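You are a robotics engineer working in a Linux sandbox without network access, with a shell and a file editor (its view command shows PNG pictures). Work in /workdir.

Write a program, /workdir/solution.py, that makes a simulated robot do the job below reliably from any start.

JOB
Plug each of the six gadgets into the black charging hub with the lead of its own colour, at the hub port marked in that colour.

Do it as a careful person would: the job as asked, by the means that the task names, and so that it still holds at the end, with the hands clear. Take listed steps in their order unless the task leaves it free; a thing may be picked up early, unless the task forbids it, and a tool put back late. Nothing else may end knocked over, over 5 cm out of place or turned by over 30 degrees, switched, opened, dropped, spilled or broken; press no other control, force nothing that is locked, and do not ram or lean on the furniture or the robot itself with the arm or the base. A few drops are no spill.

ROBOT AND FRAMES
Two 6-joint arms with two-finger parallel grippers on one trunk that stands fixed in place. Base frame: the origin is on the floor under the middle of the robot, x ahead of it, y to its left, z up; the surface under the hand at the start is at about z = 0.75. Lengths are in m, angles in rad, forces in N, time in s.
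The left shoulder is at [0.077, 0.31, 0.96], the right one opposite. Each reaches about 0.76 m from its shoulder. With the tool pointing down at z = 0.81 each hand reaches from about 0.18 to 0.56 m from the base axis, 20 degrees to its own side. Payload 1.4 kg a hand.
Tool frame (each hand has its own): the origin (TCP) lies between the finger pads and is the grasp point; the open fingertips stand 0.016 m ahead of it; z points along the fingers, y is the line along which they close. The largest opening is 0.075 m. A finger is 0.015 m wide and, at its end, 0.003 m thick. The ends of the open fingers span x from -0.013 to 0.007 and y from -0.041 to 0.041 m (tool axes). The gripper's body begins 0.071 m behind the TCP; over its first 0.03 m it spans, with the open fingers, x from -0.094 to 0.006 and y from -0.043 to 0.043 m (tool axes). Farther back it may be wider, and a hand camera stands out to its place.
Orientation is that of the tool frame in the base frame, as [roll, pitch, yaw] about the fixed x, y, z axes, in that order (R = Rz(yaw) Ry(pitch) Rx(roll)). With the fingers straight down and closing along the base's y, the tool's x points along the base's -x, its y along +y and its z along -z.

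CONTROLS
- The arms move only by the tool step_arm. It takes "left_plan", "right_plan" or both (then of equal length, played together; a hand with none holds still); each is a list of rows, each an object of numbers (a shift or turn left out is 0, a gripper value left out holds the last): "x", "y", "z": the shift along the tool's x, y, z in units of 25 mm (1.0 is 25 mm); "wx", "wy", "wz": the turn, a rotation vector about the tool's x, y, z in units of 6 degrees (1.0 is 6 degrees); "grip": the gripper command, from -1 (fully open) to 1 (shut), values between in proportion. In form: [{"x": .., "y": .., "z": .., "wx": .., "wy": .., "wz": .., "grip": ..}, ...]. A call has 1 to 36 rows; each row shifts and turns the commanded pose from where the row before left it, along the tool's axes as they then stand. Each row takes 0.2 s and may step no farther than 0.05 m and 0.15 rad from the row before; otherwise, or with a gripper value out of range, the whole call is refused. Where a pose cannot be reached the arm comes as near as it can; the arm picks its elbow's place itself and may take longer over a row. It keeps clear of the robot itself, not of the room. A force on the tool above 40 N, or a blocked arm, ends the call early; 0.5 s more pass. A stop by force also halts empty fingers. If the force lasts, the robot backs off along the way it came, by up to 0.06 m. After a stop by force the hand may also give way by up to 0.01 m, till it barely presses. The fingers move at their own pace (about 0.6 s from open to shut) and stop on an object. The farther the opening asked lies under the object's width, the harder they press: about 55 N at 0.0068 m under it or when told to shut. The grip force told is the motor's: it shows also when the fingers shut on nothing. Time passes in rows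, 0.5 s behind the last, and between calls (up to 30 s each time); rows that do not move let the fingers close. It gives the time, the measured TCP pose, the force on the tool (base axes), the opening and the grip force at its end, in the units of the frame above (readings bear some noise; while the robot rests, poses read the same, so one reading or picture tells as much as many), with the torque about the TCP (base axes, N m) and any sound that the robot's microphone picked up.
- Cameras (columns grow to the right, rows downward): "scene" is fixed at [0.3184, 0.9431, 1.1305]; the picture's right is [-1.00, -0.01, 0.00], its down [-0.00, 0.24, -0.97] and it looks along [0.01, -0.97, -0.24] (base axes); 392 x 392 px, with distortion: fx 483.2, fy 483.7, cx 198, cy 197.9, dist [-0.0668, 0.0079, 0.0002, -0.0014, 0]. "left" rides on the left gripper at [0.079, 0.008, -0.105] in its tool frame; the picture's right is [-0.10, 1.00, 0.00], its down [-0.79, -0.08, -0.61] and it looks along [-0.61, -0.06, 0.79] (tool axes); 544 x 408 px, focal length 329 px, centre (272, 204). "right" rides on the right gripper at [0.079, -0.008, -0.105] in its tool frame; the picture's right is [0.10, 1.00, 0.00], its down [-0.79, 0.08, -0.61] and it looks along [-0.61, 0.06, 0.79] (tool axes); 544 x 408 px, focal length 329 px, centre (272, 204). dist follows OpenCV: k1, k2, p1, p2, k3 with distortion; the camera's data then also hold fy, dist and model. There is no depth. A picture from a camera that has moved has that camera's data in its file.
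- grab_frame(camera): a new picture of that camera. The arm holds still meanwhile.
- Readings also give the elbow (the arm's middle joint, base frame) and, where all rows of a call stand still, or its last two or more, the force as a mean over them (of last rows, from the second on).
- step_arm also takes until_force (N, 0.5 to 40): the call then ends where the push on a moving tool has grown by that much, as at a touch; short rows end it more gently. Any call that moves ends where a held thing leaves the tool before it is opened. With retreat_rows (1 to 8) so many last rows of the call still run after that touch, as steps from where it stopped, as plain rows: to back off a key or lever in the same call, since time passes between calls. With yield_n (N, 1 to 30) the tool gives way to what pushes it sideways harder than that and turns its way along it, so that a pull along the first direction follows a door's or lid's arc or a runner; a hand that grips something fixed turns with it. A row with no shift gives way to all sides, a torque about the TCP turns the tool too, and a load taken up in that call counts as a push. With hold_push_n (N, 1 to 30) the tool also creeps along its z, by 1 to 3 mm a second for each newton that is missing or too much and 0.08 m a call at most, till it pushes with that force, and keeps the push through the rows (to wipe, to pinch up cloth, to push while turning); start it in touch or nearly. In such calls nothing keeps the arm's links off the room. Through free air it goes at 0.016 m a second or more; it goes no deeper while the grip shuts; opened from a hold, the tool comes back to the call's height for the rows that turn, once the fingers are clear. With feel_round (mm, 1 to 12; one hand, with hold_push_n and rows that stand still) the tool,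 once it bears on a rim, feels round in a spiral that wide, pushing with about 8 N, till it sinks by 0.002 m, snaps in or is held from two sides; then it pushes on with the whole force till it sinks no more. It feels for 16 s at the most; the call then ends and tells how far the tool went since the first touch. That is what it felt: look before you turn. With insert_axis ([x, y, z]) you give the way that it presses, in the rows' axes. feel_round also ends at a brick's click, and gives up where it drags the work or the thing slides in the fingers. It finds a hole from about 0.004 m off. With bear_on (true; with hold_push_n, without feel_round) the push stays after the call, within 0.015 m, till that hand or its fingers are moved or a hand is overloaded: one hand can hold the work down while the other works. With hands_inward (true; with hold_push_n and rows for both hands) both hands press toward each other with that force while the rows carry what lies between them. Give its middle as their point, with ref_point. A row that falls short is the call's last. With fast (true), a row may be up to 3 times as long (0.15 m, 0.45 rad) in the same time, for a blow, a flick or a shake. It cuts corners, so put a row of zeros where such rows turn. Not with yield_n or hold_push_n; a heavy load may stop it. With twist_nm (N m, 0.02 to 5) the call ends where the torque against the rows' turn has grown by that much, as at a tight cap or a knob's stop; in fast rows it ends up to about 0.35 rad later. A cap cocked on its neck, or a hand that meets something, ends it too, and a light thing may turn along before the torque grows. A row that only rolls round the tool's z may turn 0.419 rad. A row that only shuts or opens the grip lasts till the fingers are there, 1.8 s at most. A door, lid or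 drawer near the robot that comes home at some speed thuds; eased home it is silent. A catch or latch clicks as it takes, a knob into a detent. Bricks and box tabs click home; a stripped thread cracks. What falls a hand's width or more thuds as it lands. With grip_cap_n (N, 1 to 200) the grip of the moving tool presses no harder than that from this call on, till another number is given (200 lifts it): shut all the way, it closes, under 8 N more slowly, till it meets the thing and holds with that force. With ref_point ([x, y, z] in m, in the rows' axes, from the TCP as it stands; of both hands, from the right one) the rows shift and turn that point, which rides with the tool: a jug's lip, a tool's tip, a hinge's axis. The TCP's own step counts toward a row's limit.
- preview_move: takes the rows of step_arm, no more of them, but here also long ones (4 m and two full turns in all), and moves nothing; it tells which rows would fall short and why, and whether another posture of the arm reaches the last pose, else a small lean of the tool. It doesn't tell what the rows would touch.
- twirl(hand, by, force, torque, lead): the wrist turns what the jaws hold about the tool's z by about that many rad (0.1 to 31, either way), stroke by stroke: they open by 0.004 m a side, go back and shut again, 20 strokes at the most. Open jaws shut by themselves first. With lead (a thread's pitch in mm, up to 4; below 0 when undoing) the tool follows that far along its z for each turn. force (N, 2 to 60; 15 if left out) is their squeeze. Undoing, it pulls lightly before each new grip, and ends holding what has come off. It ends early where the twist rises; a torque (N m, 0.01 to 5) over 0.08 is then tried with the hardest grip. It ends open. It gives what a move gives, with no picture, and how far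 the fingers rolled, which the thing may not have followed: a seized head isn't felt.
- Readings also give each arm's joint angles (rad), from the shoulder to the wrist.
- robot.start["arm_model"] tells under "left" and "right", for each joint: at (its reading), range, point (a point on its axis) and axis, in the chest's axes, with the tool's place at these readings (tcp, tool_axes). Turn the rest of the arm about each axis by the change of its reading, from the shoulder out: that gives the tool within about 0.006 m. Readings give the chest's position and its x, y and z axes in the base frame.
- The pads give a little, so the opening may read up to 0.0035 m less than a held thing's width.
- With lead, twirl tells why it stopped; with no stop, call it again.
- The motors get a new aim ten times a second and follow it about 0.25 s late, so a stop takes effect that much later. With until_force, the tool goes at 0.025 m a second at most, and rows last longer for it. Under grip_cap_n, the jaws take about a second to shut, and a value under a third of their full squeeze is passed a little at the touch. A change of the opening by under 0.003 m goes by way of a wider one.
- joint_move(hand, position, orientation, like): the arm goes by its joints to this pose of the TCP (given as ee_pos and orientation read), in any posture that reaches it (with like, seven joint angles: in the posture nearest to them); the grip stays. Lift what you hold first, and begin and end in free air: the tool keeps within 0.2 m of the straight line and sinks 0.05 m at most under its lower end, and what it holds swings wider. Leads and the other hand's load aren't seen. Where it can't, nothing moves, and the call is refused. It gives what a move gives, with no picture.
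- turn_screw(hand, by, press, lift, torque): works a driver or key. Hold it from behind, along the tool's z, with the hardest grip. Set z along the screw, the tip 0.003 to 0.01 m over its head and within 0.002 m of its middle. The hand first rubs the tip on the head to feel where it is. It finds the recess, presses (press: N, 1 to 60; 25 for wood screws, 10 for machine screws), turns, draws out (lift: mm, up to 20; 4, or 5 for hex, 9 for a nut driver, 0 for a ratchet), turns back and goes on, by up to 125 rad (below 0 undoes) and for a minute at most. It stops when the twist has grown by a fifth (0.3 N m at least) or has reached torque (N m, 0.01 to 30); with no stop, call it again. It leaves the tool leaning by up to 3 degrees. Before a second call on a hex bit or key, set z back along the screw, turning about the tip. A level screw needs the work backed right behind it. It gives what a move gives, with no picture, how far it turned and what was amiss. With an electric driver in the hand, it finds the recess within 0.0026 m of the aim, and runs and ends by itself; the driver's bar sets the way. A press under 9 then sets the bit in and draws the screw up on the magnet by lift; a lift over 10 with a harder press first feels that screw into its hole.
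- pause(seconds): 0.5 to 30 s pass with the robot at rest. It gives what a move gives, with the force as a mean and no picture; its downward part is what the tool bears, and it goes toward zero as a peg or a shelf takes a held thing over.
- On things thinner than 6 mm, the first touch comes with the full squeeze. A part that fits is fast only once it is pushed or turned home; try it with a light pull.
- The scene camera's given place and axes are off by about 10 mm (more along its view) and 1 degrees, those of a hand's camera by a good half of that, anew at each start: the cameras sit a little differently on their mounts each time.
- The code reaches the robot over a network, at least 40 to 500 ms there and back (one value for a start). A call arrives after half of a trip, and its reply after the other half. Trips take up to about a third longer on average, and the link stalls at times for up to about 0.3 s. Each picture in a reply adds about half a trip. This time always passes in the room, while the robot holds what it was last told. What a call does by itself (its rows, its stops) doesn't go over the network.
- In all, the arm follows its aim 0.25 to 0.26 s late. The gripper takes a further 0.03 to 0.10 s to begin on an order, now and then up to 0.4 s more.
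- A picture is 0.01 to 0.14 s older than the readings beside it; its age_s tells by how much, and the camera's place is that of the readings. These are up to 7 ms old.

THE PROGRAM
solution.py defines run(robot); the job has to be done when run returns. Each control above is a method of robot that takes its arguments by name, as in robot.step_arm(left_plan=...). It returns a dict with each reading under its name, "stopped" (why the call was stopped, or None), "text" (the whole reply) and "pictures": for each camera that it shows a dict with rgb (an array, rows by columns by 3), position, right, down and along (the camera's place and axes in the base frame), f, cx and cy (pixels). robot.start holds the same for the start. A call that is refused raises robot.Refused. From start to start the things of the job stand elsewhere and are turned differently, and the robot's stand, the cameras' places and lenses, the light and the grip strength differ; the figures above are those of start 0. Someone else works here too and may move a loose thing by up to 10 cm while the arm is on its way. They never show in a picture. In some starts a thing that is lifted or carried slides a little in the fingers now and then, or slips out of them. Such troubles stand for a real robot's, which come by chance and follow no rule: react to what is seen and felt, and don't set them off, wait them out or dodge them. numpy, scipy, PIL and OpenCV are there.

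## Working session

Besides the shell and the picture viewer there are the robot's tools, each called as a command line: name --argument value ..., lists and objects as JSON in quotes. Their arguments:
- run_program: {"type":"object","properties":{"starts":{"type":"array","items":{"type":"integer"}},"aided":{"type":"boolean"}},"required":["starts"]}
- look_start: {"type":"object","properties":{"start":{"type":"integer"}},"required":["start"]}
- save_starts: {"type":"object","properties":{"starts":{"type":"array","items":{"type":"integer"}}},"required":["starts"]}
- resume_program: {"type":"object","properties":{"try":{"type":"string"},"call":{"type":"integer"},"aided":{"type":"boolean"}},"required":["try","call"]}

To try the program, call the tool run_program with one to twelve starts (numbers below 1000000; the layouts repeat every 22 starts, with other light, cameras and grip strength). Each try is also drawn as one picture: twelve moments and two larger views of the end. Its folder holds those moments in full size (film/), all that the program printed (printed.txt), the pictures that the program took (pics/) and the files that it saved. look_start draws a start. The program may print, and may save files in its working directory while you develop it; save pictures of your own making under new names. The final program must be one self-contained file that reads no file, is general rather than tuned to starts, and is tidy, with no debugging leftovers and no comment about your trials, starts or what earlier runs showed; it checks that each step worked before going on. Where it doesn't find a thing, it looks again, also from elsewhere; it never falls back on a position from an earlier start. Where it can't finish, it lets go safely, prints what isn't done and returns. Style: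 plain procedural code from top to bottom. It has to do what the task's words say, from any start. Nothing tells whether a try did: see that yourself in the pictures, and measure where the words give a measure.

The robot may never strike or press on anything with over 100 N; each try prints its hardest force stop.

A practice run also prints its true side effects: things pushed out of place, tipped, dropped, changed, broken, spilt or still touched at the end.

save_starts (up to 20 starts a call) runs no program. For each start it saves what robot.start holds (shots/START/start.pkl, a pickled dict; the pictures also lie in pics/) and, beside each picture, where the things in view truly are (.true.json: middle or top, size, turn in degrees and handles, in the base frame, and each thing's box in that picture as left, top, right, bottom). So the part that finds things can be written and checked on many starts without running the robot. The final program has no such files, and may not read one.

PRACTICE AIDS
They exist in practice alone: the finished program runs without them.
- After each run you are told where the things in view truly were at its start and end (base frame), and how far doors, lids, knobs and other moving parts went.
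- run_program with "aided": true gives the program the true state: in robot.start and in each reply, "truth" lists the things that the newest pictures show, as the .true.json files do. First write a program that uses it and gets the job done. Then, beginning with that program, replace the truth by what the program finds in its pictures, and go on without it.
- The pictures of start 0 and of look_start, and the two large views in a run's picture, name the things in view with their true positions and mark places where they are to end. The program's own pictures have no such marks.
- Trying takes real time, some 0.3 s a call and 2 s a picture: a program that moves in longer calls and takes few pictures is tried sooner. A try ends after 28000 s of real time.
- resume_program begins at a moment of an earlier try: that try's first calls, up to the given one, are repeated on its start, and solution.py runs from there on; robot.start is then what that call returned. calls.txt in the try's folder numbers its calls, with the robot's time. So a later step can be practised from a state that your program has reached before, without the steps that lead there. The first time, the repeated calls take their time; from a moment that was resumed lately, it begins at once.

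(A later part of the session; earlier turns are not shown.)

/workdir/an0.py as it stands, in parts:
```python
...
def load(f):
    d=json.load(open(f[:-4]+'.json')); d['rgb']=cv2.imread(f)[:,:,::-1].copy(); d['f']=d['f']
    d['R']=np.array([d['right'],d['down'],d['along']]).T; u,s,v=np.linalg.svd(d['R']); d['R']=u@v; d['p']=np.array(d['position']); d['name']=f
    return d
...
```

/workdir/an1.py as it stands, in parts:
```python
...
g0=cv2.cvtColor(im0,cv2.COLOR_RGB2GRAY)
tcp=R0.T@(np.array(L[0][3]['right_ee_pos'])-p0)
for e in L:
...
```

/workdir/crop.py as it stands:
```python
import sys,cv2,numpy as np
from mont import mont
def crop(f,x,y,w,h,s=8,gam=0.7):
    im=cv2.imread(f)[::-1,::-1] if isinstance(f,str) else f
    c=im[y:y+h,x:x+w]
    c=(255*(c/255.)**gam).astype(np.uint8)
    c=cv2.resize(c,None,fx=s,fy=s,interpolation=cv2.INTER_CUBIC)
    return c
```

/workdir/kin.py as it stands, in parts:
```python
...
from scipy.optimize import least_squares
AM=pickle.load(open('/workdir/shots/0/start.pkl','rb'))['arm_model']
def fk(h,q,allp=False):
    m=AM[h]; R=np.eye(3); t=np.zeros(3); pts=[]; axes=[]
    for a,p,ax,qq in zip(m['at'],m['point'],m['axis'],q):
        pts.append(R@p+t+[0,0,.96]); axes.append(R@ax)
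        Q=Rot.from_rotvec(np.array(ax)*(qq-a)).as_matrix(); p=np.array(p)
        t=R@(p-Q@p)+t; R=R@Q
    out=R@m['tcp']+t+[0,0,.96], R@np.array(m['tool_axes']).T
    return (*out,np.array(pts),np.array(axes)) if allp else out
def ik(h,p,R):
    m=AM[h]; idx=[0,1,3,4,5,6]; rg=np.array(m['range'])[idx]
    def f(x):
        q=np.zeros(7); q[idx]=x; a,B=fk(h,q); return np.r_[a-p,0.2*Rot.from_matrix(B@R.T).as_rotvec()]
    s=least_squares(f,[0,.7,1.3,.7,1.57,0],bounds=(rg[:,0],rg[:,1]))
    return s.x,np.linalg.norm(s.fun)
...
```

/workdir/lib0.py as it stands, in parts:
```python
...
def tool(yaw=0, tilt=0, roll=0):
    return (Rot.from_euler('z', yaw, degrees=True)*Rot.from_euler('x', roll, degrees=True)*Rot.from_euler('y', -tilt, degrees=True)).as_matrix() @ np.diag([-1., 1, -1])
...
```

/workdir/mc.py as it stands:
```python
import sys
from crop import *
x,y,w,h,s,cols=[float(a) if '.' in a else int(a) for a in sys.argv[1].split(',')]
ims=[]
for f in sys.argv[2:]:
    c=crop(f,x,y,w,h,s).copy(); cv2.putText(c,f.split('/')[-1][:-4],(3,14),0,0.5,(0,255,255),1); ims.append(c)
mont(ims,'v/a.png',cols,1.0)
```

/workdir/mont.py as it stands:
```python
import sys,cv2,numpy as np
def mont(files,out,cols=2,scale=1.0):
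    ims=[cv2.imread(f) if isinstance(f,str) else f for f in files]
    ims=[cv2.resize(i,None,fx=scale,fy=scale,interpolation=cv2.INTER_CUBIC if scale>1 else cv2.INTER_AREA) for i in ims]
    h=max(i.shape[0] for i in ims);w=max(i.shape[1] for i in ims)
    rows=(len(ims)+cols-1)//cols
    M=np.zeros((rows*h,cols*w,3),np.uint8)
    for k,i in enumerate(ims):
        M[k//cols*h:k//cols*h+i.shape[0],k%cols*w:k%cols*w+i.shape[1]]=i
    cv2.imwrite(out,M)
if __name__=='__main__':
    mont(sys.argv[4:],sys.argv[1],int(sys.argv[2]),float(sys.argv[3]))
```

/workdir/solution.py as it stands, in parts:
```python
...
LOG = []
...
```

View /workdir/v/a.png

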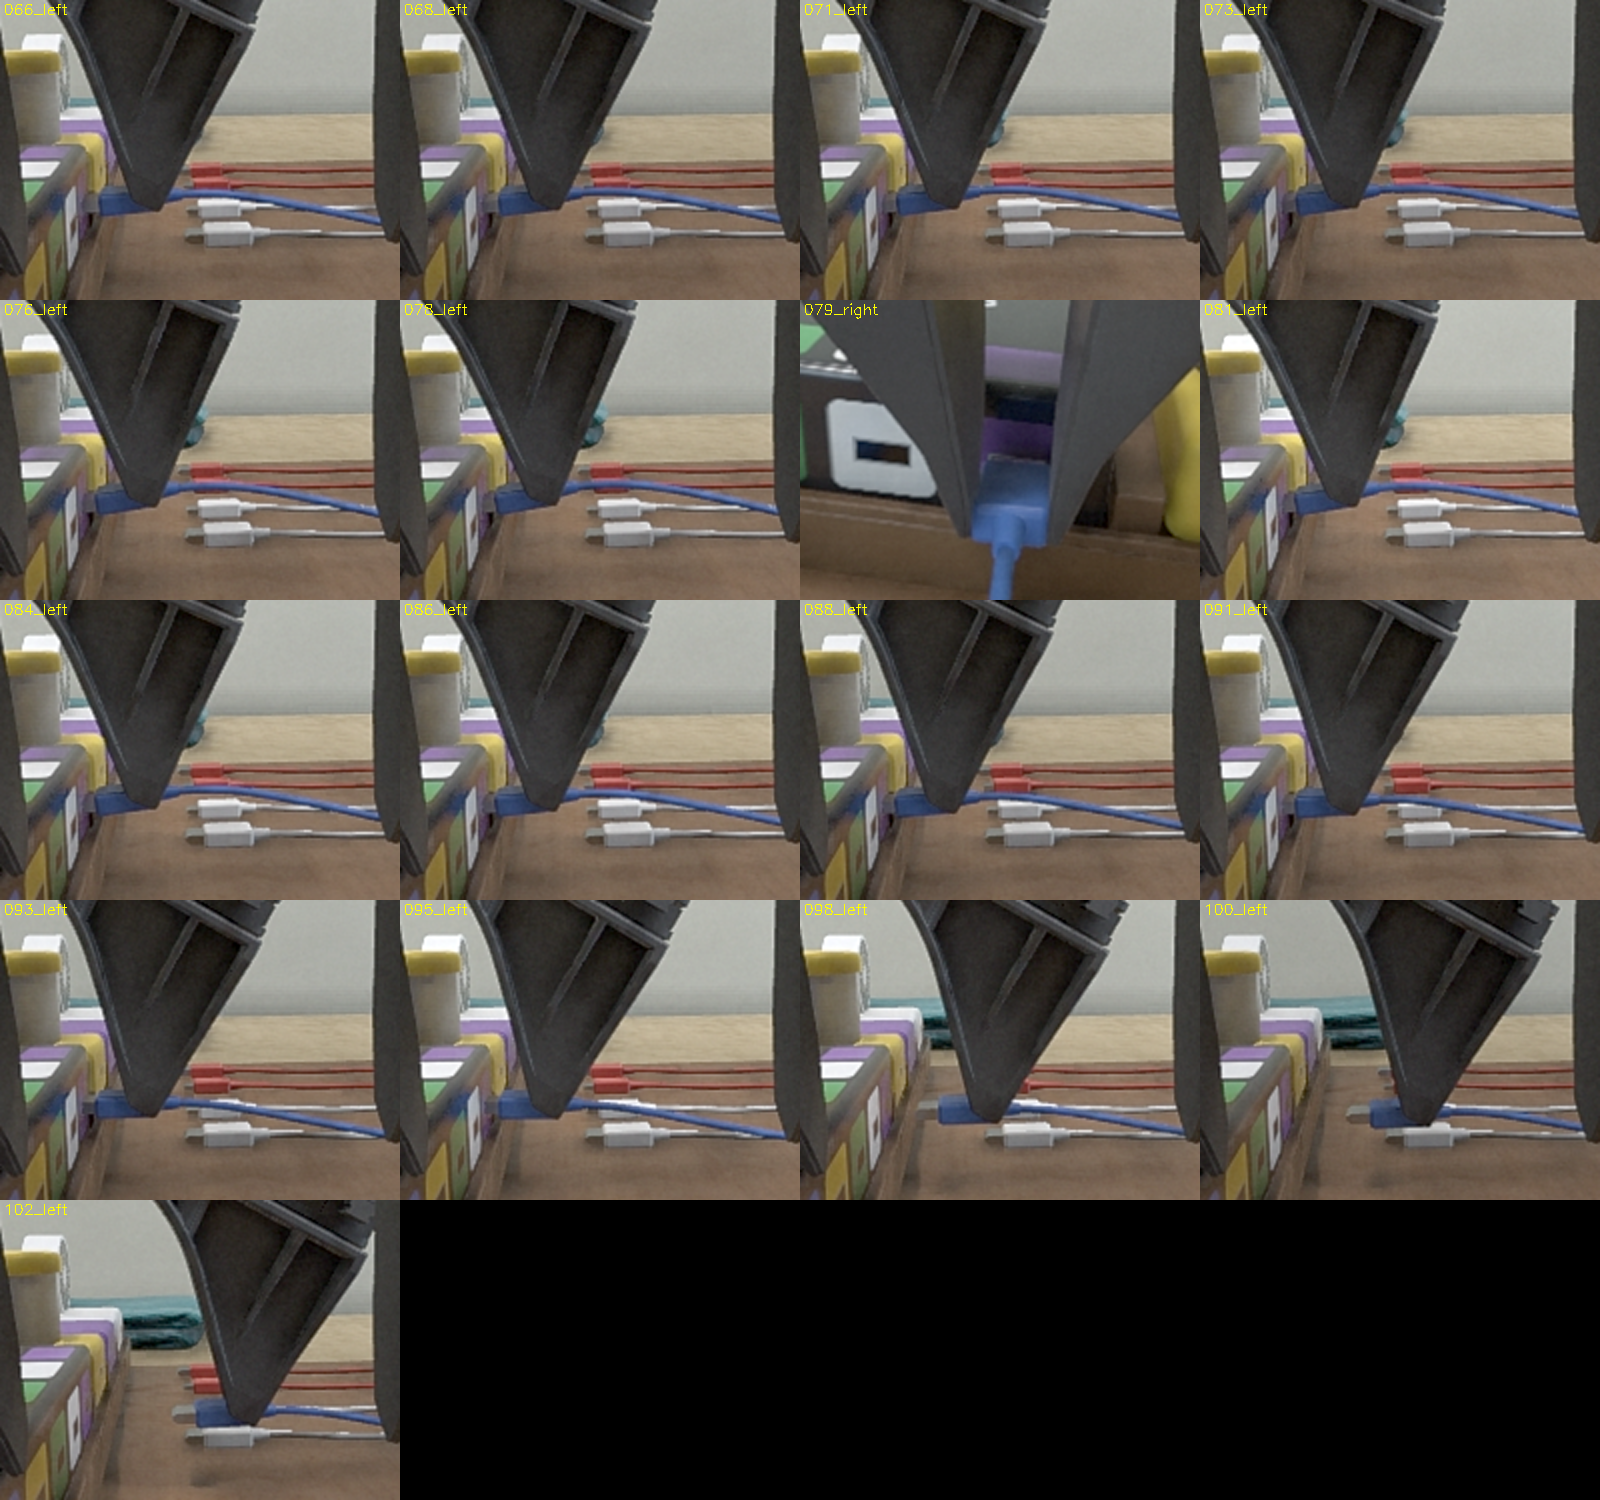

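```bash
cd /workdir; cat > an2.py <<'E'
from kin import *
import re
st=pickle.load(open('shots/0/start.pkl','rb')); h='right'
pm=np.array(st['right_ee_pos']); Rm=Rot.from_euler('xyz',st['right_orientation']).as_matrix(); pc,Rc=pm.copy(),Rm.copy()
lines=[l for r in ('006','007','008') for l in open(f'runs/{r}_start0/printed.txt') if l.startswith(('go','rel'))]
def arr(l,k): return np.array([float(a) for a in re.search(k+r' \[([^\]]*)\]',l).group(1).replace(',',' ').split()])
idx=[0,1,3,4,5,6]; D=[];T=[]
for i,l in enumerate(lines):
    o=arr(l,' o')
    if abs(abs(o[2])-1.57)<0.2: continue
    if l.startswith('go'): p1=arr(l,'go'); R1=tool(0,30) if i==0 else tool(0,30,2.8)
    else: p1=pm+arr(l,'rel')/1000; R1=Rm
    pc=pc+Rc@Rm.T@(p1-pm); Rc=Rc@Rm.T@R1
    pm=arr(l,' p'); Rm=Rot.from_euler('xyz',o).as_matrix(); F=arr(l,' F'); M=arr(l,' M') if ' M ' in l else np.zeros(3)
    qc=ik(h,pc,Rc)[0]; qm=ik(h,pm,Rm)[0]; q=np.zeros(7); q[idx]=qm
    p,R,pts,ax=fk(h,q,True); J=np.c_[np.cross(ax,p-pts),ax][idx]
    tau=-J@np.r_[F,M]; D.append(qc-qm); T.append(tau)
    print(np.round((pc-pm)*1000,1),np.round((qc-qm)*1000),np.round(tau,2),F)
D=np.array(D);T=np.array(T)
for j in range(6): print(j,np.polyfit(D[5:,j],T[5:,j],1),1/np.polyfit(T[5:,j],D[5:,j],1)[0])
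E
python3 an2.py
```

```text
[-3.6  1.7 -0.8] [12. -3.  6.  3. 10.  6.] [-0.1   0.63  1.    0.52  0.01 -0.05] [1.4 1.1 1.5]
[-2.3  1.1 -3.2] [ 4.  7.  1.  1. -3.  1.] [-0.03  0.24  0.08 -0.02 -0.    0.  ] [-0.3 -0.1  0.7]
[-3.5  0.6 -4.2] [ 4.  5. 10. -8. -4.  0.] [-0.26  0.51  0.5   0.21  0.09 -0.04] [0.2 0.8 1. ]
[ -3.6  -0.7 -11. ] [  1.  23.  14. -27.  -4.  -0.] [ 0.15 -0.02  0.16  0.11 -0.05  0.  ] [ 0.7  0.  -0.3]
[ -3.3  -0.7 -11.1] [  2.  23.  16. -31.  -3.  -2.] [-0.17  0.52  0.37  0.12  0.05 -0.02] [-0.1  0.4  1.2]
[-0.8  1.8 -5.5] [  4.   9.  15. -31.  -1.  -1.] [-0.41 -0.61 -0.48 -0.16  0.18 -0.03] [-0.7  0.7 -1.4]
[ -1.5  -0.1 -11.6] [  0.  21.  16. -32.  -5.  -5.] [-0.23  0.06 -0.45 -0.37  0.07  0.02] [-1.9 -0.4  0.7]
[ -3.2  -0.7 -13.7] [  0.  21.  25. -39.  -6.  -5.] [-0.7   0.05  0.13  0.08  0.25 -0.07] [-0.4  1.5  0. ]
[ -2.6  -0.7 -12.4] [ -1.  19.  24. -39.  -7.  -6.] [ 0.29 -0.25  0.1   0.16 -0.09  0.01] [ 1.2 -0.1 -0.9]
[ -0.6   1.1 -11.6] [  1.  23.  14. -38.  -6.  -6.] [-0.25  0.47  0.21  0.    0.07 -0.02] [-0.6  0.3  1.2]
[ -1.   -0.4 -11.2] [ -2.  21.  14. -32.  -9.  -8.] [ 0.13 -0.1  -0.16 -0.09 -0.04  0.02] [-0.2 -0.4 -0.1]
[ -1.3   0.1 -11.5] [ -2.  22.  13. -30. -10.  -9.] [-0.58 -0.24 -0.52 -0.32  0.21 -0.02] [-1.8  0.5 -0.1]
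[  0.2   0.6 -11.7] [  0.  26.  10. -34.  -3.  -4.] [ 0.01  0.02 -0.69 -0.55 -0.02  0.05] [-2.4 -1.2  0.9]
[  2.4   0.7 -11.8] [ -1.  27.  10. -45.  -2.  -4.] [-0.53  0.4  -0.4  -0.46  0.16  0.  ] [-2.8 -0.1  1.7]
[  4.6   0.6 -12. ] [ -4.  29.  11. -55.  -2.  -6.] [-0.22  0.13 -0.58 -0.51  0.06  0.03] [-2.5 -0.7  1.1]
[  7.1   0.8 -12.2] [ -5.  29.  14. -70.   0.  -5.] [-0.3   0.51 -0.31 -0.43  0.08  0.02] [-2.5 -0.5  1.9]
[  9.3   1.  -12.1] [ -5.  35.   4. -68.   4.  -4.] [-0.39  1.14 -0.48 -0.81  0.08  0.05] [-4.6 -1.3  4. ]
[ 14.    1.2 -12.3] [ -9.  38.   5. -88.   5.  -7.] [-0.54  1.13 -0.68 -0.95  0.12  0.02] [-5.5 -1.3  4.1]
[ 18.2   1.4 -12.4] [ -11.   40.    6. -108.    9.   -6.] [-1.18  1.66 -0.39 -0.93  0.34 -0.02] [-6.3 -0.2  5.3]
[ 21.8   1.4 -12.8] [ -12.   41.    9. -127.   15.   -5.] [-1.21  0.82 -1.04 -1.18  0.38  0.01] [-6.7 -0.4  3.6]
[ 26.    1.3 -12. ] [ -15.   42.    7. -140.   15.   -8.] [-1.02  1.36 -0.73 -1.15  0.23  0.04] [-6.7 -0.8  4.8]
[ 30.4   1.5 -12.4] [ -17.   44.    8. -160.   22.   -6.] [-1.53  2.33 -0.36 -1.26  0.45 -0.01] [-8.  -0.2  7.2]
[ 34.7   1.2 -12.1] [ -19.   45.   10. -179.   26.   -9.] [-1.87  1.88 -0.91 -1.58  0.58 -0.04] [-9.3  0.   6.5]
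[ 27.3   1.1 -13.3] [ -12.   36.   29. -172.   30.   -1.] [-1.16  2.34  0.36 -0.66  0.31 -0.02] [-5.1  0.3  6.4]
[ 20.1   1.3 -13. ] [  -8.   32.   27. -141.   25.    3.] [-0.42  2.1  -0.06 -0.87  0.04  0.07] [-5.4 -1.6  6.2]
[ 12.9   1.2 -13.1] [  -4.   32.   22. -105.   17.    4.] [-1.18  2.15  0.44 -0.44  0.31 -0.07] [-4.5  0.7  5.8]
[  5.7   0.7 -13.2] [  1.  25.  26. -80.  14.   3.] [-0.08  1.6   0.61 -0.05 -0.02 -0.01] [-1.7 -0.6  3.9]
[ -0.9  -0.8 -12.8] [  2.  20.  26. -49.   8.   2.] [ 0.12  1.72  0.88  0.13 -0.13 -0.  ] [-0.8 -0.6  4. ]
[ -7.7  -1.6 -12.7] [  5.  15.  24. -15.   2.   2.] [-0.2   0.55  0.84  0.48  0.11 -0.05] [1.4 1.1 0.6]
[-13.9  -2.  -12.3] [10.  6. 32.  3. -1.  4.] [ 0.49 -0.2   0.52  0.45 -0.14 -0.02] [ 2.7  0.2 -1.2]
[-7.1 -0.6 -8.9] [  6.   8.  22. -12.  -1.   3.] [-0.21 -0.16  0.19  0.21  0.09 -0.06] [ 0.7  0.9 -0.8]
[-2.9  0.4 -6.6] [  4.   8.  18. -24.   1.   1.] [ 0.03 -0.06  0.08  0.08  0.01 -0.04] [ 0.4  0.2 -0.3]
[-0.6  1.5 -6.4] [  6.  10.  18. -36.   7.   4.] [ 0.08 -0.33 -0.19 -0.02  0.01 -0.01] [ 0.2 -0.1 -0.9]
0 [65.7223 -0.2616] 92.12816086881585
1 [59.3616 -0.8042] 107.22540881569635
2 [53.0771 -1.0182] 77.50756553663577
3 [8.8156 0.2125] 12.272603394207668
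4 [8.5509 0.0878] 27.94656963773627
5 [-2.3222 -0.0122] -29.13701063022831
```

```bash
cd /workdir; cat > an3.py <<'E'
from kin import *
import re
import matplotlib; matplotlib.use('Agg'); import matplotlib.pyplot as plt
fig,ax=plt.subplots(6,2,figsize=(16,14))
for c,s in enumerate((0,22)):
    st=pickle.load(open(f'shots/{s}/start.pkl','rb')); h='right'
    pm=np.array(st['right_ee_pos']); Rm=Rot.from_euler('xyz',st['right_orientation']).as_matrix(); pc,Rc=pm.copy(),Rm.copy()
    lines=[l for l in open(f'runs/005_start{s}/printed.txt') if l.startswith(('go','rel'))]
    def arr(l,k): return np.array([float(a) for a in re.search(k+r' \[([^\]]*)\]',l).group(1).replace(',',' ').split()])
    A=[];B=[]
    for i,l in enumerate(lines):
        o=arr(l,' o')
        if l.startswith('go'): p1=arr(l,'go'); R1=tool(0,20)
        else: p1=pm+arr(l,'rel')/1000; R1=Rm
        pc=pc+Rc@Rm.T@(p1-pm); Rc=Rc@Rm.T@R1
        pm=arr(l,' p'); Rm=Rot.from_euler('xyz',o).as_matrix()
        if i: A.append(ik(h,pc,Rc)[0]); B.append(ik(h,pm,Rm)[0])
    A=np.array(A)*1000;B=np.array(B)*1000
    for j in range(6): ax[j,c].plot(A[:,j],'.-');ax[j,c].plot(B[:,j],'.-');ax[j,c].grid()
plt.tight_layout();plt.savefig('v/a.png',dpi=80)
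E
python3 an3.py
```

```text
Traceback (most recent call last):
  File "/workdir/an3.py", line 3, in <module>
    import matplotlib; matplotlib.use('Agg'); import matplotlib.pyplot as plt
    ^^^^^^^^^^^^^^^^^
ModuleNotFoundError: No module named 'matplotlib'
```

```bash
cd /workdir; cat > plot.py <<'E'
import numpy as np, cv2
from mont import mont
COL=[(255,0,0),(0,0,255),(0,160,0),(0,160,200),(200,0,200),(0,0,0)]
def panel(series,title='',w=800,h=200,xs=None,line=True):
    im=np.full((h,w,3),255,np.uint8); lo=min(np.min(s) for s in series); hi=max(np.max(s) for s in series)+1e-9
    xs=xs or [np.arange(len(s)) for s in series]; a=min(np.min(x) for x in xs); b=max(np.max(x) for x in xs)+1e-9
    for g in np.linspace(lo,hi,5):
        y=int(h-10-(g-lo)/(hi-lo)*(h-25)); cv2.line(im,(45,y),(w,y),(220,220,220)); cv2.putText(im,f'{g:.1f}',(0,y+4),0,.38,(0,0,0))
    for s,x,c in zip(series,xs,COL):
        P=np.c_[50+(np.array(x)-a)/(b-a)*(w-60),h-10-(np.array(s)-lo)/(hi-lo)*(h-25)].astype(np.int32)
        if line: cv2.polylines(im,[P],False,c,1,cv2.LINE_AA)
        for p in P: cv2.circle(im,tuple(int(v) for v in p),2,c,-1)
    cv2.putText(im,f'{title} x:{a:.2f}..{b:.2f}',(60,12),0,.45,(0,0,0)); return im
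E
sed -i '/matplotlib/d; /^fig/d; /^plt/d; s/^    for j in range(6): ax.*/    PN+=[panel([A[:,j],B[:,j]],str(j)) for j in range(6)]/; s/^import re/import re\nfrom plot import *\nPN=[]/' an3.py; echo "mont([PN[j+6*c] for j in range(6) for c in range(2)],'v/a.png',2)" >> an3.py; python3 an3.py
```

```text
(no output)
```

View /workdir/v/a.png

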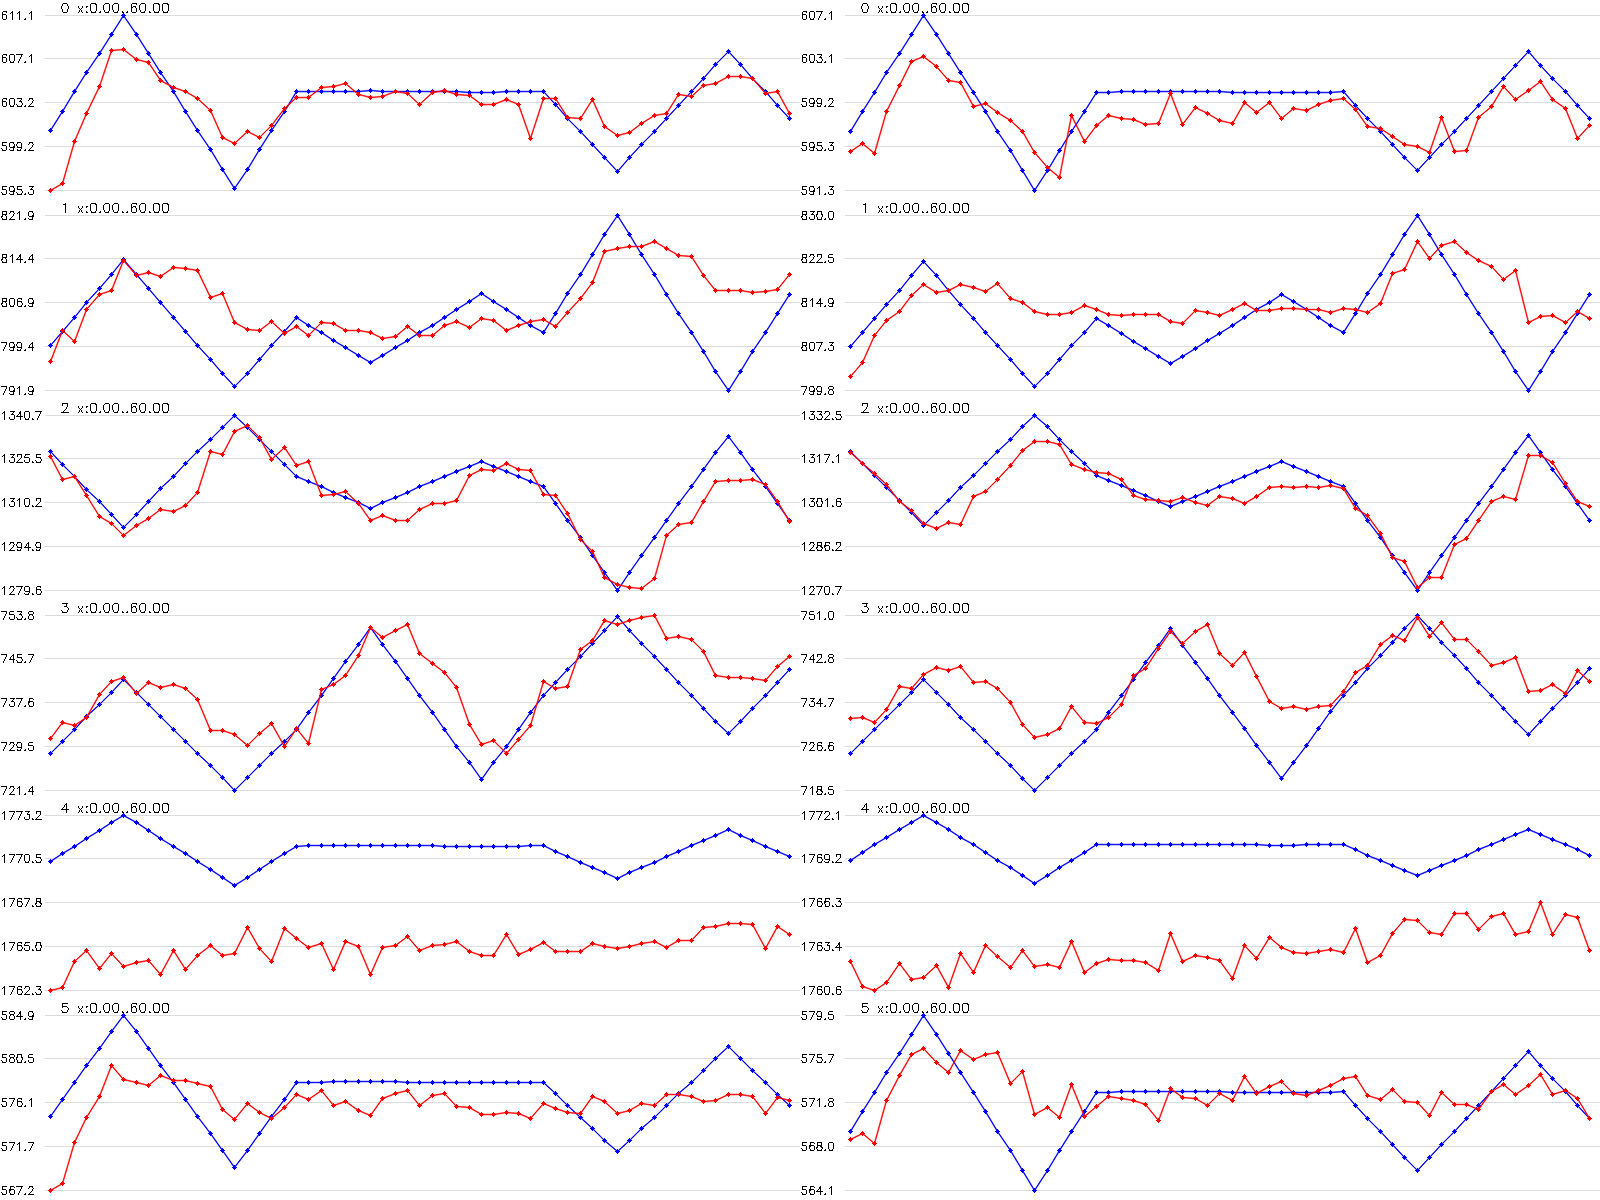

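```bash
cd /workdir; cat > lib1.py <<'E'
import numpy as np, cv2, time, pickle, os
from scipy.spatial.transform import Rotation as Rot
np.set_printoptions(precision=4, suppress=True, linewidth=200)
S = {}; LOG = []; CMD = {}
IDX = [0, 1, 3, 4, 5, 6]
KJ = np.array([80, 80, 80, 10, 10, 10.])
def frame(R=np.eye(3), p=(0, 0, 0)):
    T = np.eye(4); T[:3, :3] = R; T[:3, 3] = p; return T
inv = np.linalg.inv
def rot(v): return Rot.from_rotvec(v).as_matrix()
def rotvec(R): return Rot.from_matrix(R).as_rotvec()
def note(r): S['r'] = r; return r
def pose(h): return frame(Rot.from_euler('xyz', S['r'][h+'_orientation']).as_matrix(), S['r'][h+'_ee_pos'])
def joints(h): return np.array(S['r'][h+'_joint angles'])[IDX]
def tool(p, yaw=0, tilt=0, roll=0):
    return frame((Rot.from_euler('z', yaw, degrees=True)*Rot.from_euler('x', roll, degrees=True)*Rot.from_euler('y', -tilt, degrees=True)).as_matrix() @ np.diag([-1., 1, -1]), p)
def shift(T, d): return frame(p=d) @ T
def init(robot):
    note(robot.start); S['am'] = robot.start['arm_model']; S['robot'] = robot
    for h in ('left', 'right'): CMD[h] = pose(h)
def fk(h, q):
    m = S['am'][h]; T = frame(p=[0, 0, .96]); pts = []; axes = []
    for j, a in zip(IDX, q):
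        p, ax = np.array(m['point'][j]), np.array(m['axis'][j])
        pts.append(T[:3, :3] @ p+T[:3, 3]); axes.append(T[:3, :3] @ ax)
        Q = rot(ax*(a-m['at'][j])); T = T @ frame(Q, p-Q @ p)
    T = T @ frame(rot(rotvec(np.array(m['tool_axes']).T)), m['tcp'])
    return T, np.c_[np.cross(axes, T[:3, 3]-np.array(pts)), axes].T
def diff(A, B): return np.r_[A[:3, 3]-B[:3, 3], rotvec(A[:3, :3] @ B[:3, :3].T)]
def ik(h, T):
    q = joints(h)
    for k in range(20):
        A, J = fk(h, q); e = diff(T, A)
        if np.abs(e).max() < 1e-6: break
        q = q+np.clip(np.linalg.solve(J.T @ J+1e-6*np.eye(6), J.T @ e), -.3, .3)
    return q
def loaded(h, T, F):
    q = ik(h, T); J = fk(h, q)[1]
    return fk(h, q+J[:3].T @ np.array(F, float)/KJ)[0]
def between(A, B, n=None, step=0.03, turn=0.12):
    d = diff(B, A); n = n or max(1, int(np.ceil(max(np.linalg.norm(d[:3])/step, np.linalg.norm(d[3:])/turn))))
    return [frame(rot(d[3:]*k/n) @ A[:3, :3], A[:3, 3]+d[:3]*k/n) for k in range(1, n+1)]
def torows(h, path, grip=None):
    out = []
    for T in path:
        D = inv(CMD[h]) @ T; CMD[h] = T
        row = dict(zip(('x', 'y', 'z', 'wx', 'wy', 'wz'), map(float, np.r_[D[:3, 3]/0.025, np.degrees(rotvec(D[:3, :3]))/6])))
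        if grip is not None: row['grip'] = 1-2*grip/0.075
        out.append(row)
    return out
def send(h, path, grip=None, **kw):
    r = note(S['robot'].step_arm(**{h+'_plan': torows(h, path, grip)}, **kw))
    extra = [l for l in r['text'].split('\n') if not l.startswith(('clock', 'left', 'right', 'chest'))]
    if extra: print('    ', extra)
    return r
def go(h, T, grip=None, n=None, **kw): return send(h, between(CMD[h], T, n), grip, **kw)
def tr(name):
    for t in S['r'].get('truth', []):
        if t['name'] == name: return t
def show(h, tag='', name=None):
    r = S['r']; t = tr(name)
    print(tag, r['clock'], 'p', r[h+'_ee_pos'], 'o', r[h+'_orientation'], 'F', r[h+'_contact_force'], r[h+'_grip_width'], t and [t.get(k) for k in ('centre', 'yaw', 'tilt')])
def snap(h, tag=''):
    r = S['robot'].grab_frame(camera=h)
    if 'truth' in r: S['r']['truth'] = r['truth']
    LOG.append((tag, h, r, {k: v for k, v in S['r'].items() if k != 'pictures'}))
    return r
def dump(): pickle.dump(LOG, open('log.pkl', 'wb'))
E
cat lib1.py > solution.py; cat >> solution.py <<'E'
def servo(h,N,goal,n=5):
    for k in range(n):
        e=np.array(goal)-tr(N)['centre']
        if np.abs(e[1:]).max()<0.0007 and abs(e[0])<0.002: break
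        go(h,shift(CMD[h],e),n=max(2,int(np.linalg.norm(e)/0.01)))
def run(robot):
    init(robot); h='right'; N='blue usb plug'
    go(h,tool([0.40,-0.1,0.92],0,30))
    go('left',tool([0.44,0.2,0.92],-90,40))
    go('left',tool([0.48,0.03,0.83],-90,40))
    go(h,tool([0.438,-0.091,0.815],0.7,30,2.8),grip=0.035)
    go(h,shift(CMD[h],[0,0,-0.036]),n=6)
    go(h,CMD[h],grip=0)
    go(h,shift(CMD[h],[0.02,0,0.04]),n=5)
    snap(h); show(h,'up',N)
    go(h,shift(CMD[h],[0.01,0,0.0]),n=2);show(h,'fresh?',N)
    for dy,dz in [(0,0),(2,0),(-2,0),(0,2),(0,-2),(3,0),(0,3),(0,-3)]:
        servo(h,N,[0.489,-0.099+dy/1000,0.802+dz/1000]); show(h,f'--- {dy,dz}',N)
        A=pose(h); B=shift(A,[0.015,0,0])
        for F in (0,3,6,10,14):
            go(h,loaded(h,B,[F,0,0]),n=3); show(h,f'push {F}',N)
        snap('left'); snap(h)
        for F in (0,-3,-6,-9,-12,-15):
            go(h,loaded(h,A,[F,0,0]),n=3); show(h,f'pull {F}',N)
            if pose(h)[0,3]<A[0,3]+0.004: break
        go(h,shift(A,[-0.003,0,0]),n=3)
    dump()
E
```

```text
(no output)
```

run_program --starts '[0]' --aided true

```text
start 0: the program crashed; ended at 109 s after 90 calls; force stops 1, the hardest at 48 N; side effects: cb blue lead a is still touched; picture: runs/009_start0/film.png
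truly, at the start (base frame, m): blue lead middle [0.338, -0.072, 0.766]; blue usb plug middle [0.452, -0.096, 0.768], turned -89.0 degrees; blue small plug middle [0.452, -0.046, 0.768], turned -89.0 degrees; red lead middle [0.34, -0.293, 0.766]; red usb plug middle [0.454, -0.316, 0.768], turned -89.0 degrees; red small plug middle [0.453, -0.266, 0.768], turned -89.0 degrees; green lead middle [0.335, 0.257, 0.766]; green usb plug middle [0.449, 0.234, 0.768], turned -89.0 degrees; green small plug middle [0.449, 0.284, 0.768], turned -89.0 degrees; yellow lead middle [0.337, 0.037, 0.766]; yellow usb plug middle [0.451, 0.064, 0.768], turned -89.0 degrees; yellow small plug middle [0.45, 0.014, 0.768], turned -89.0 degrees; purple lead middle [0.335, 0.147, 0.766]; purple usb plug middle [0.45, 0.174, 0.768], turned -89.0 degrees; purple small plug middle [0.45, 0.124, 0.768], turned -89.0 degrees; white lead middle [0.339, -0.183, 0.766]
truly, at the end (base frame, m): blue lead middle [0.375, -0.1, 0.785]; blue usb plug middle [0.491, -0.097, 0.809], turned -82.0 degrees; blue small plug middle [0.468, -0.037, 0.768], turned -83.0 degrees; red lead middle [0.35, -0.291, 0.766]; red usb plug middle [0.465, -0.314, 0.768], turned -89.0 degrees; red small plug middle [0.463, -0.264, 0.768], turned -89.0 degrees; green lead middle [0.341, 0.259, 0.766]; green usb plug middle [0.455, 0.235, 0.768], turned -89.0 degrees; green small plug middle [0.455, 0.285, 0.768], turned -89.0 degrees; yellow lead middle [0.344, 0.039, 0.766]; yellow usb plug middle [0.458, 0.066, 0.768], turned -89.0 degrees; yellow small plug middle [0.458, 0.016, 0.768], turned -89.0 degrees; purple lead middle [0.343, 0.149, 0.766]; purple usb plug middle [0.457, 0.175, 0.768], turned -89.0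 degrees; purple small plug middle [0.458, 0.126, 0.768], turned -89.0 degrees; white lead middle [0.348, -0.181, 0.766]
89, -0.1, 0.799], -88.0, 88]
push 0 91.7 p [0.4837, -0.0945, 0.8138] o [3.093, 0.485, -3.135] F [0.1, 1.3, -0.4] 0.0147 [[0.494, -0.098, 0.796], -88.0, 87]
push 3 93.0 p [0.4849, -0.0955, 0.8135] o [3.098, 0.483, -3.134] F [-5.9, -1.0, 0.4] 0.0147 [[0.494, -0.098, 0.796], -87.0, 86]
push 6 94.4 p [0.4859, -0.0956, 0.8144] o [3.098, 0.487, -3.136] F [-5.6, 1.5, 0.9] 0.0147 [[0.495, -0.098, 0.796], -88.0, 86]
push 10 95.7 p [0.4868, -0.0962, 0.8143] o [3.096, 0.491, -3.138] F [-11.7, -1.2, 0.2] 0.0147 [[0.495, -0.098, 0.796], -87.0, 86]
     ['stops so far: 1', 'stopped in row 3 (right hand): the arm was blocked; the commanded pose is now the measured one']
push 14 97.5 p [0.4739, -0.0962, 0.8099] o [3.093, 0.435, -3.131] F [0.3, 0.4, 0.0] 0.0147 [[0.484, -0.099, 0.792], -87.0, 84]
     ['stops so far: 1']
pull 0 99.4 p [0.3737, -0.114, 0.7921] o [-3.124, 0.136, -3.038] F [0.3, 0.0, -1.4] 0.0147 [[0.382, -0.121, 0.775], -83.0, 67]
     ['stops so far: 1']
     ['stops so far: 1']
     ['stops so far: 1']
     ['stops so far: 2, the hardest at 48 N', 'stopped in row 2 (right hand): the force on the tool passed its limit at 48 N (the readings are from after the stop); the commanded pose is now the measured one']
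     ['stops so far: 2, the hardest at 48 N']
     ['stops so far: 2, the hardest at 48 N']
--- (3, 0) 108.7 p [0.4841, -0.093, 0.8245] o [-3.14, 0.028, -3.024] F [2.4, 1.7, 0.8] 0.0147 [[0.496, -0.095, 0.815], -82.0, 62]
Traceback (most recent call last):
  File "solution.py", line 89, in run
    go(h,loaded(h,B,[F,0,0]),n=3); show(h,f'push {F}',N)
    ~~^^^^^^^^^^^^^^^^^^^^^^^^^^^
  File "solution.py", line 56, in go
    def go(h, T, grip=None, n=None, **kw): return send(h, between(CMD[h], T, n), grip, **kw)
                                                  ~~~~^^^^^^^^^^^^^^^^^^^^^^^^^^^^^^^^^^^^^^
  File "solution.py", line 52, in send
    r = note(S['robot'].step_arm(**{h+'_plan': torows(h, path, grip)}, **kw))
             ~~~~~~~~~~~~~~~~~~~^^^^^^^^^^^^^^^^^^^^^^^^^^^^^^^^^^^^^^^^^^^^
Refused: row 1 steps farther than a row can; nothing moved
```

```bash
cd /workdir; D=$(ls -d runs/* | tail -1); cat $D/printed.txt | head -n 55;  python3 mc.py 170,130,200,150,2,4 $(ls $D/pics/*.png | tail -16)
```

```text
up 14.0 p [0.4562, -0.0918, 0.8134] o [3.096, 0.518, 3.13] F [-0.7, -0.7, -1.2] 0.0147 [[0.468, -0.097, 0.796], -89.0, 89]
fresh? 15.4 p [0.4683, -0.0908, 0.8205] o [3.087, 0.533, 3.128] F [-0.5, 0.0, 0.0] 0.0147 [[0.48, -0.095, 0.804], -89.0, 90]
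--- (0, 0) 19.9 p [0.4779, -0.0944, 0.8193] o [3.091, 0.527, 3.128] F [-0.4, 0.2, 0.3] 0.0147 [[0.49, -0.099, 0.802], -89.0, 90]
push 0 21.2 p [0.4846, -0.095, 0.8185] o [3.1, 0.503, 3.136] F [-3.0, -0.6, 1.0] 0.0147 [[0.496, -0.099, 0.802], -89.0, 88]
push 3 22.5 p [0.4867, -0.0957, 0.8187] o [3.1, 0.506, 3.138] F [-7.3, -1.4, 1.7] 0.0147 [[0.497, -0.099, 0.802], -88.0, 88]
push 6 23.8 p [0.4886, -0.096, 0.8201] o [3.099, 0.512, 3.136] F [-4.2, 1.5, -1.0] 0.0147 [[0.498, -0.099, 0.802], -89.0, 88]
push 10 25.1 p [0.4909, -0.0965, 0.8202] o [3.098, 0.522, 3.131] F [-10.5, -1.5, -1.1] 0.0147 [[0.499, -0.099, 0.802], -89.0, 88]
     ['heard: snap']
push 14 26.4 p [0.4961, -0.0966, 0.8202] o [3.093, 0.539, 3.121] F [-13.2, -1.1, -0.9] 0.0147 [[0.503, -0.099, 0.801], -89.0, 89]
pull 0 28.6 p [0.4885, -0.0931, 0.818] o [3.07, 0.553, 3.11] F [2.3, -0.9, -1.6] 0.0147 [[0.502, -0.099, 0.801], -89.0, 91]
pull -3 29.9 p [0.4869, -0.0923, 0.817] o [3.073, 0.553, 3.113] F [6.2, 0.6, -3.2] 0.0147 [[0.502, -0.099, 0.801], -90.0, 91]
pull -6 31.2 p [0.4847, -0.0921, 0.817] o [3.073, 0.546, 3.115] F [9.8, 2.2, -2.9] 0.0147 [[0.501, -0.099, 0.801], -90.0, 91]
     ['heard: pop']
pull -9 32.5 p [0.4224, -0.1048, 0.7948] o [-3.129, 0.323, -3.089] F [0.5, 0.2, -1.5] 0.0147 [[0.433, -0.113, 0.778], -87.0, 78]
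--- (2, 0) 36.0 p [0.4784, -0.0925, 0.8194] o [3.084, 0.525, 3.128] F [0.3, 0.2, 0.7] 0.0147 [[0.49, -0.097, 0.802], -89.0, 89]
push 0 37.3 p [0.4836, -0.0936, 0.8163] o [3.1, 0.496, 3.14] F [-3.9, 0.0, -0.1] 0.0147 [[0.494, -0.097, 0.799], -88.0, 87]
push 3 38.6 p [0.4845, -0.0938, 0.8169] o [3.096, 0.497, 3.138] F [-4.0, -0.5, 0.9] 0.0147 [[0.494, -0.097, 0.799], -88.0, 87]
push 6 39.9 p [0.4856, -0.094, 0.8176] o [3.098, 0.499, 3.14] F [-5.7, 1.0, 0.6] 0.0147 [[0.494, -0.097, 0.799], -88.0, 87]
push 10 41.2 p [0.4866, -0.095, 0.818] o [3.098, 0.501, 3.138] F [-12.4, -0.4, -0.5] 0.0147 [[0.494, -0.097, 0.799], -88.0, 87]
push 14 42.5 p [0.4887, -0.0954, 0.8192] o [3.099, 0.508, 3.141] F [-15.8, -0.6, 1.9] 0.0147 [[0.495, -0.097, 0.8], -88.0, 87]
pull 0 44.5 p [0.4734, -0.0952, 0.8134] o [3.088, 0.497, 3.134] F [1.9, 1.5, -0.2] 0.0147 [[0.485, -0.101, 0.796], -89.0, 88]
--- (-2, 0) 51.4 p [0.4781, -0.0974, 0.8202] o [3.081, 0.517, 3.129] F [0.4, 0.2, -0.1] 0.0147 [[0.489, -0.101, 0.803], -88.0, 89]
push 0 52.7 p [0.4849, -0.0976, 0.8188] o [3.088, 0.496, 3.138] F [-3.4, -0.6, 0.9] 0.0147 [[0.496, -0.101, 0.802], -88.0, 87]
push 3 54.0 p [0.487, -0.0976, 0.82] o [3.088, 0.499, 3.136] F [-2.8, -0.2, 0.2] 0.0147 [[0.497, -0.101, 0.802], -88.0, 87]
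push 6 55.3 p [0.4892, -0.0976, 0.82] o [3.086, 0.506, 3.135] F [-5.5, 0.6, 1.7] 0.0147 [[0.498, -0.1, 0.802], -88.0, 88]
push 10 56.6 p [0.4913, -0.0984, 0.8208] o [3.086, 0.513, 3.134] F [-9.8, -0.6, 0.2] 0.0147 [[0.499, -0.1, 0.802], -88.0, 88]
     ['heard: snap']
push 14 57.9 p [0.4961, -0.099, 0.8206] o [3.077, 0.529, 3.124] F [-14.8, -1.0, -1.6] 0.0147 [[0.503, -0.1, 0.801], -88.0, 89]
pull 0 59.9 p [0.4888, -0.094, 0.819] o [3.056, 0.545, 3.117] F [4.6, 1.0, -5.9] 0.0147 [[0.502, -0.1, 0.801], -89.0, 90]
pull -3 61.2 p [0.4872, -0.0933, 0.8178] o [3.058, 0.541, 3.117] F [5.5, 1.6, -0.7] 0.0147 [[0.502, -0.1, 0.801], -89.0, 90]
pull -6 62.5 p [0.4844, -0.0931, 0.8174] o [3.063, 0.534, 3.122] F [8.8, 1.6, -2.0] 0.0147 [[0.501, -0.1, 0.801], -89.0, 90]
     ['heard: pop']
pull -9 63.8 p [0.4182, -0.1069, 0.7934] o [3.14, 0.288, -3.089] F [-1.9, -1.7, -0.6] 0.0147 [[0.428, -0.114, 0.777], -86.0, 76]
--- (0, 2) 70.7 p [0.4777, -0.0954, 0.8219] o [3.084, 0.51, 3.133] F [-1.2, 0.4, 0.7] 0.0147 [[0.489, -0.1, 0.805], -88.0, 88]
push 0 72.0 p [0.4839, -0.0956, 0.8189] o [3.091, 0.487, -3.142] F [-4.4, -0.5, 0.6] 0.0147 [[0.495, -0.099, 0.802], -88.0, 87]
push 3 73.4 p [0.4853, -0.096, 0.8198] o [3.093, 0.487, -3.138] F [-5.9, -2.0, 0.3] 0.0147 [[0.495, -0.099, 0.802], -88.0, 87]
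push 6 74.7 p [0.4861, -0.0964, 0.8206] o [3.093, 0.489, -3.138] F [-8.1, -0.6, -1.2] 0.0147 [[0.495, -0.099, 0.802], -87.0, 87]
push 10 76.1 p [0.4914, -0.0975, 0.8212] o [3.091, 0.505, 3.133] F [-6.8, -0.2, 0.1] 0.0147 [[0.499, -0.1, 0.802], -88.0, 87]
     ['heard: snap']
push 14 77.6 p [0.4962, -0.0984, 0.8213] o [3.091, 0.52, 3.128] F [-12.4, -0.5, -1.7] 0.0147 [[0.503, -0.1, 0.802], -88.0, 88]
pull 0 79.5 p [0.4894, -0.0937, 0.8187] o [3.074, 0.532, 3.121] F [4.4, 0.7, -0.7] 0.0147 [[0.503, -0.1, 0.801], -89.0, 90]
pull -3 80.9 p [0.4867, -0.0934, 0.8178] o [3.069, 0.534, 3.121] F [5.8, 0.1, -4.2] 0.0147 [[0.502, -0.1, 0.801], -89.0, 90]
pull -6 82.2 p [0.4833, -0.093, 0.8174] o [3.073, 0.525, 3.124] F [8.5, 0.6, -2.6] 0.0147 [[0.5, -0.1, 0.801], -89.0, 90]
     ['heard: pop']
pull -9 83.5 p [0.4215, -0.106, 0.7982] o [-3.126, 0.3, -3.084] F [-0.4, -0.7, 0.7] 0.0147 [[0.431, -0.113, 0.782], -86.0, 76]
--- (0, -2) 90.3 p [0.4769, -0.0945, 0.8157] o [3.083, 0.51, 3.138] F [0.0, -0.5, -0.1] 0.0147 [[0.489, -0.1, 0.799], -88.0, 88]
push 0 91.7 p [0.4837, -0.0945, 0.8138] o [3.093, 0.485, -3.135] F [0.1, 1.3, -0.4] 0.0147 [[0.494, -0.098, 0.796], -88.0, 87]
push 3 93.0 p [0.4849, -0.0955, 0.8135] o [3.098, 0.483, -3.134] F [-5.9, -1.0, 0.4] 0.0147 [[0.494, -0.098, 0.796], -87.0, 86]
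push 6 94.4 p [0.4859, -0.0956, 0.8144] o [3.098, 0.487, -3.136] F [-5.6, 1.5, 0.9] 0.0147 [[0.495, -0.098, 0.796], -88.0, 86]
push 10 95.7 p [0.4868, -0.0962, 0.8143] o [3.096, 0.491, -3.138] F [-11.7, -1.2, 0.2] 0.0147 [[0.495, -0.098, 0.796], -87.0, 86]
     ['stops so far: 1', 'stopped in row 3 (right hand): the arm was blocked; the commanded pose is now the measured one']
push 14 97.5 p [0.4739, -0.0962, 0.8099] o [3.093, 0.435, -3.131] F [0.3, 0.4, 0.0] 0.0147 [[0.484, -0.099, 0.792], -87.0, 84]
     ['stops so far: 1']
pull 0 99.4 p [0.3737, -0.114, 0.7921] o [-3.124, 0.136, -3.038] F [0.3, 0.0, -1.4] 0.0147 [[0.382, -0.121, 0.775], -83.0, 67]
     ['stops so far: 1']
```

```bash
cd /workdir; python3 - <<'E'
s=open('lib1.py').read()
s=s.replace("    if extra: print('    ', extra)\n","    if extra: print('    ', extra)\n    if r['stopped']: CMD[h] = pose(h)\n")
s=s.replace("S = {}; LOG","def print(*a):\n    with open('log.txt', 'a') as f: f.write(' '.join(map(str, a))+'\\n')\nS = {}; LOG")
open('lib1.py','w').write(s)
E
cat lib1.py > solution.py; cat >> solution.py <<'E'
def allp():
    print('     ',[(t['name'][:-5],t['centre'],t['yaw'],t.get('tilt')) for t in S['r']['truth'] if 'plug' in t['name'] and t['name'][0] in 'rwb'])
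def run(robot):
    init(robot); h='right'; N='red small plug'
    go('left',tool([0.36,0.12,1.02],-75,15),grip=0)
    go(h,tool([0.441,-0.268,0.83],0,30,1),grip=0.04)
    go(h,shift(CMD[h],[0,0,-0.05]),n=6)
    go(h,CMD[h],grip=0)
    go(h,shift(CMD[h],[0.0,0,0.05]),n=5)
    snap('left'); show(h,'up',N); allp()
    for k in range(8):
        t=time.time(); go(h,shift(CMD[h],[0,0.042,0]),n=3); show(h,time.time()-t,N); snap('left'); allp()
    go(h,shift(CMD[h],[-0.01,-0.078,0]),n=4)
    go(h,shift(CMD[h],[0,0,-0.05]),n=5); show(h,'down',N)
    go(h,CMD[h],grip=0.03); show(h,'open',N)
    go(h,shift(CMD[h],[0,0,0.05]),n=3); show(h,'off',N); snap('left'); allp()
    go(h,tool([0.36,-0.15,0.98],0,0),grip=0); snap(h); allp()
    dump()
E
```

```text
(no output)
```

run_program --starts '[0]' --aided true

```text
start 0: the program ran to its end; ended at 32 s after 29 calls; force stops 0; side effects: none; picture: runs/010_start0/film.png
truly, at the start (base frame, m): blue lead middle [0.338, -0.072, 0.766]; blue usb plug middle [0.452, -0.096, 0.768], turned -89.0 degrees; blue small plug middle [0.452, -0.046, 0.768], turned -89.0 degrees; red lead middle [0.34, -0.293, 0.766]; red usb plug middle [0.454, -0.316, 0.768], turned -89.0 degrees; red small plug middle [0.453, -0.266, 0.768], turned -89.0 degrees; green lead middle [0.335, 0.257, 0.766]; green usb plug middle [0.449, 0.234, 0.768], turned -89.0 degrees; green small plug middle [0.449, 0.284, 0.768], turned -89.0 degrees; yellow lead middle [0.337, 0.037, 0.766]; yellow usb plug middle [0.451, 0.064, 0.768], turned -89.0 degrees; yellow small plug middle [0.45, 0.014, 0.768], turned -89.0 degrees; purple lead middle [0.335, 0.147, 0.766]; purple usb plug middle [0.45, 0.174, 0.768], turned -89.0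 degrees; purple small plug middle [0.45, 0.124, 0.768], turned -89.0 degrees; white lead middle [0.339, -0.183, 0.766]
truly, at the end (base frame, m): blue lead middle [0.339, -0.072, 0.766]; blue usb plug middle [0.452, -0.096, 0.768], turned -89.0 degrees; blue small plug middle [0.454, -0.042, 0.768], turned -89.0 degrees; red lead middle [0.356, -0.161, 0.769]; red usb plug middle [0.449, -0.29, 0.768], turned -145.0 degrees; red small plug middle [0.449, -0.061, 0.768], turned -75.0 degrees; green lead middle [0.335, 0.257, 0.766]; green usb plug middle [0.449, 0.234, 0.768], turned -89.0 degrees; green small plug middle [0.449, 0.284, 0.768], turned -89.0 degrees; yellow lead middle [0.337, 0.037, 0.766]; yellow usb plug middle [0.451, 0.064, 0.768], turned -89.0 degrees; yellow small plug middle [0.45, 0.014, 0.768], turned -89.0 degrees; purple lead middle [0.335, 0.147, 0.766]; purple usb plug middle [0.45, 0.174, 0.768], turned -89.0 degrees; purple small plug middle [0.45, 0.124, 0.768], turned -89.0 degrees; white lead middle [0.339, -0.183, 0.766]
```

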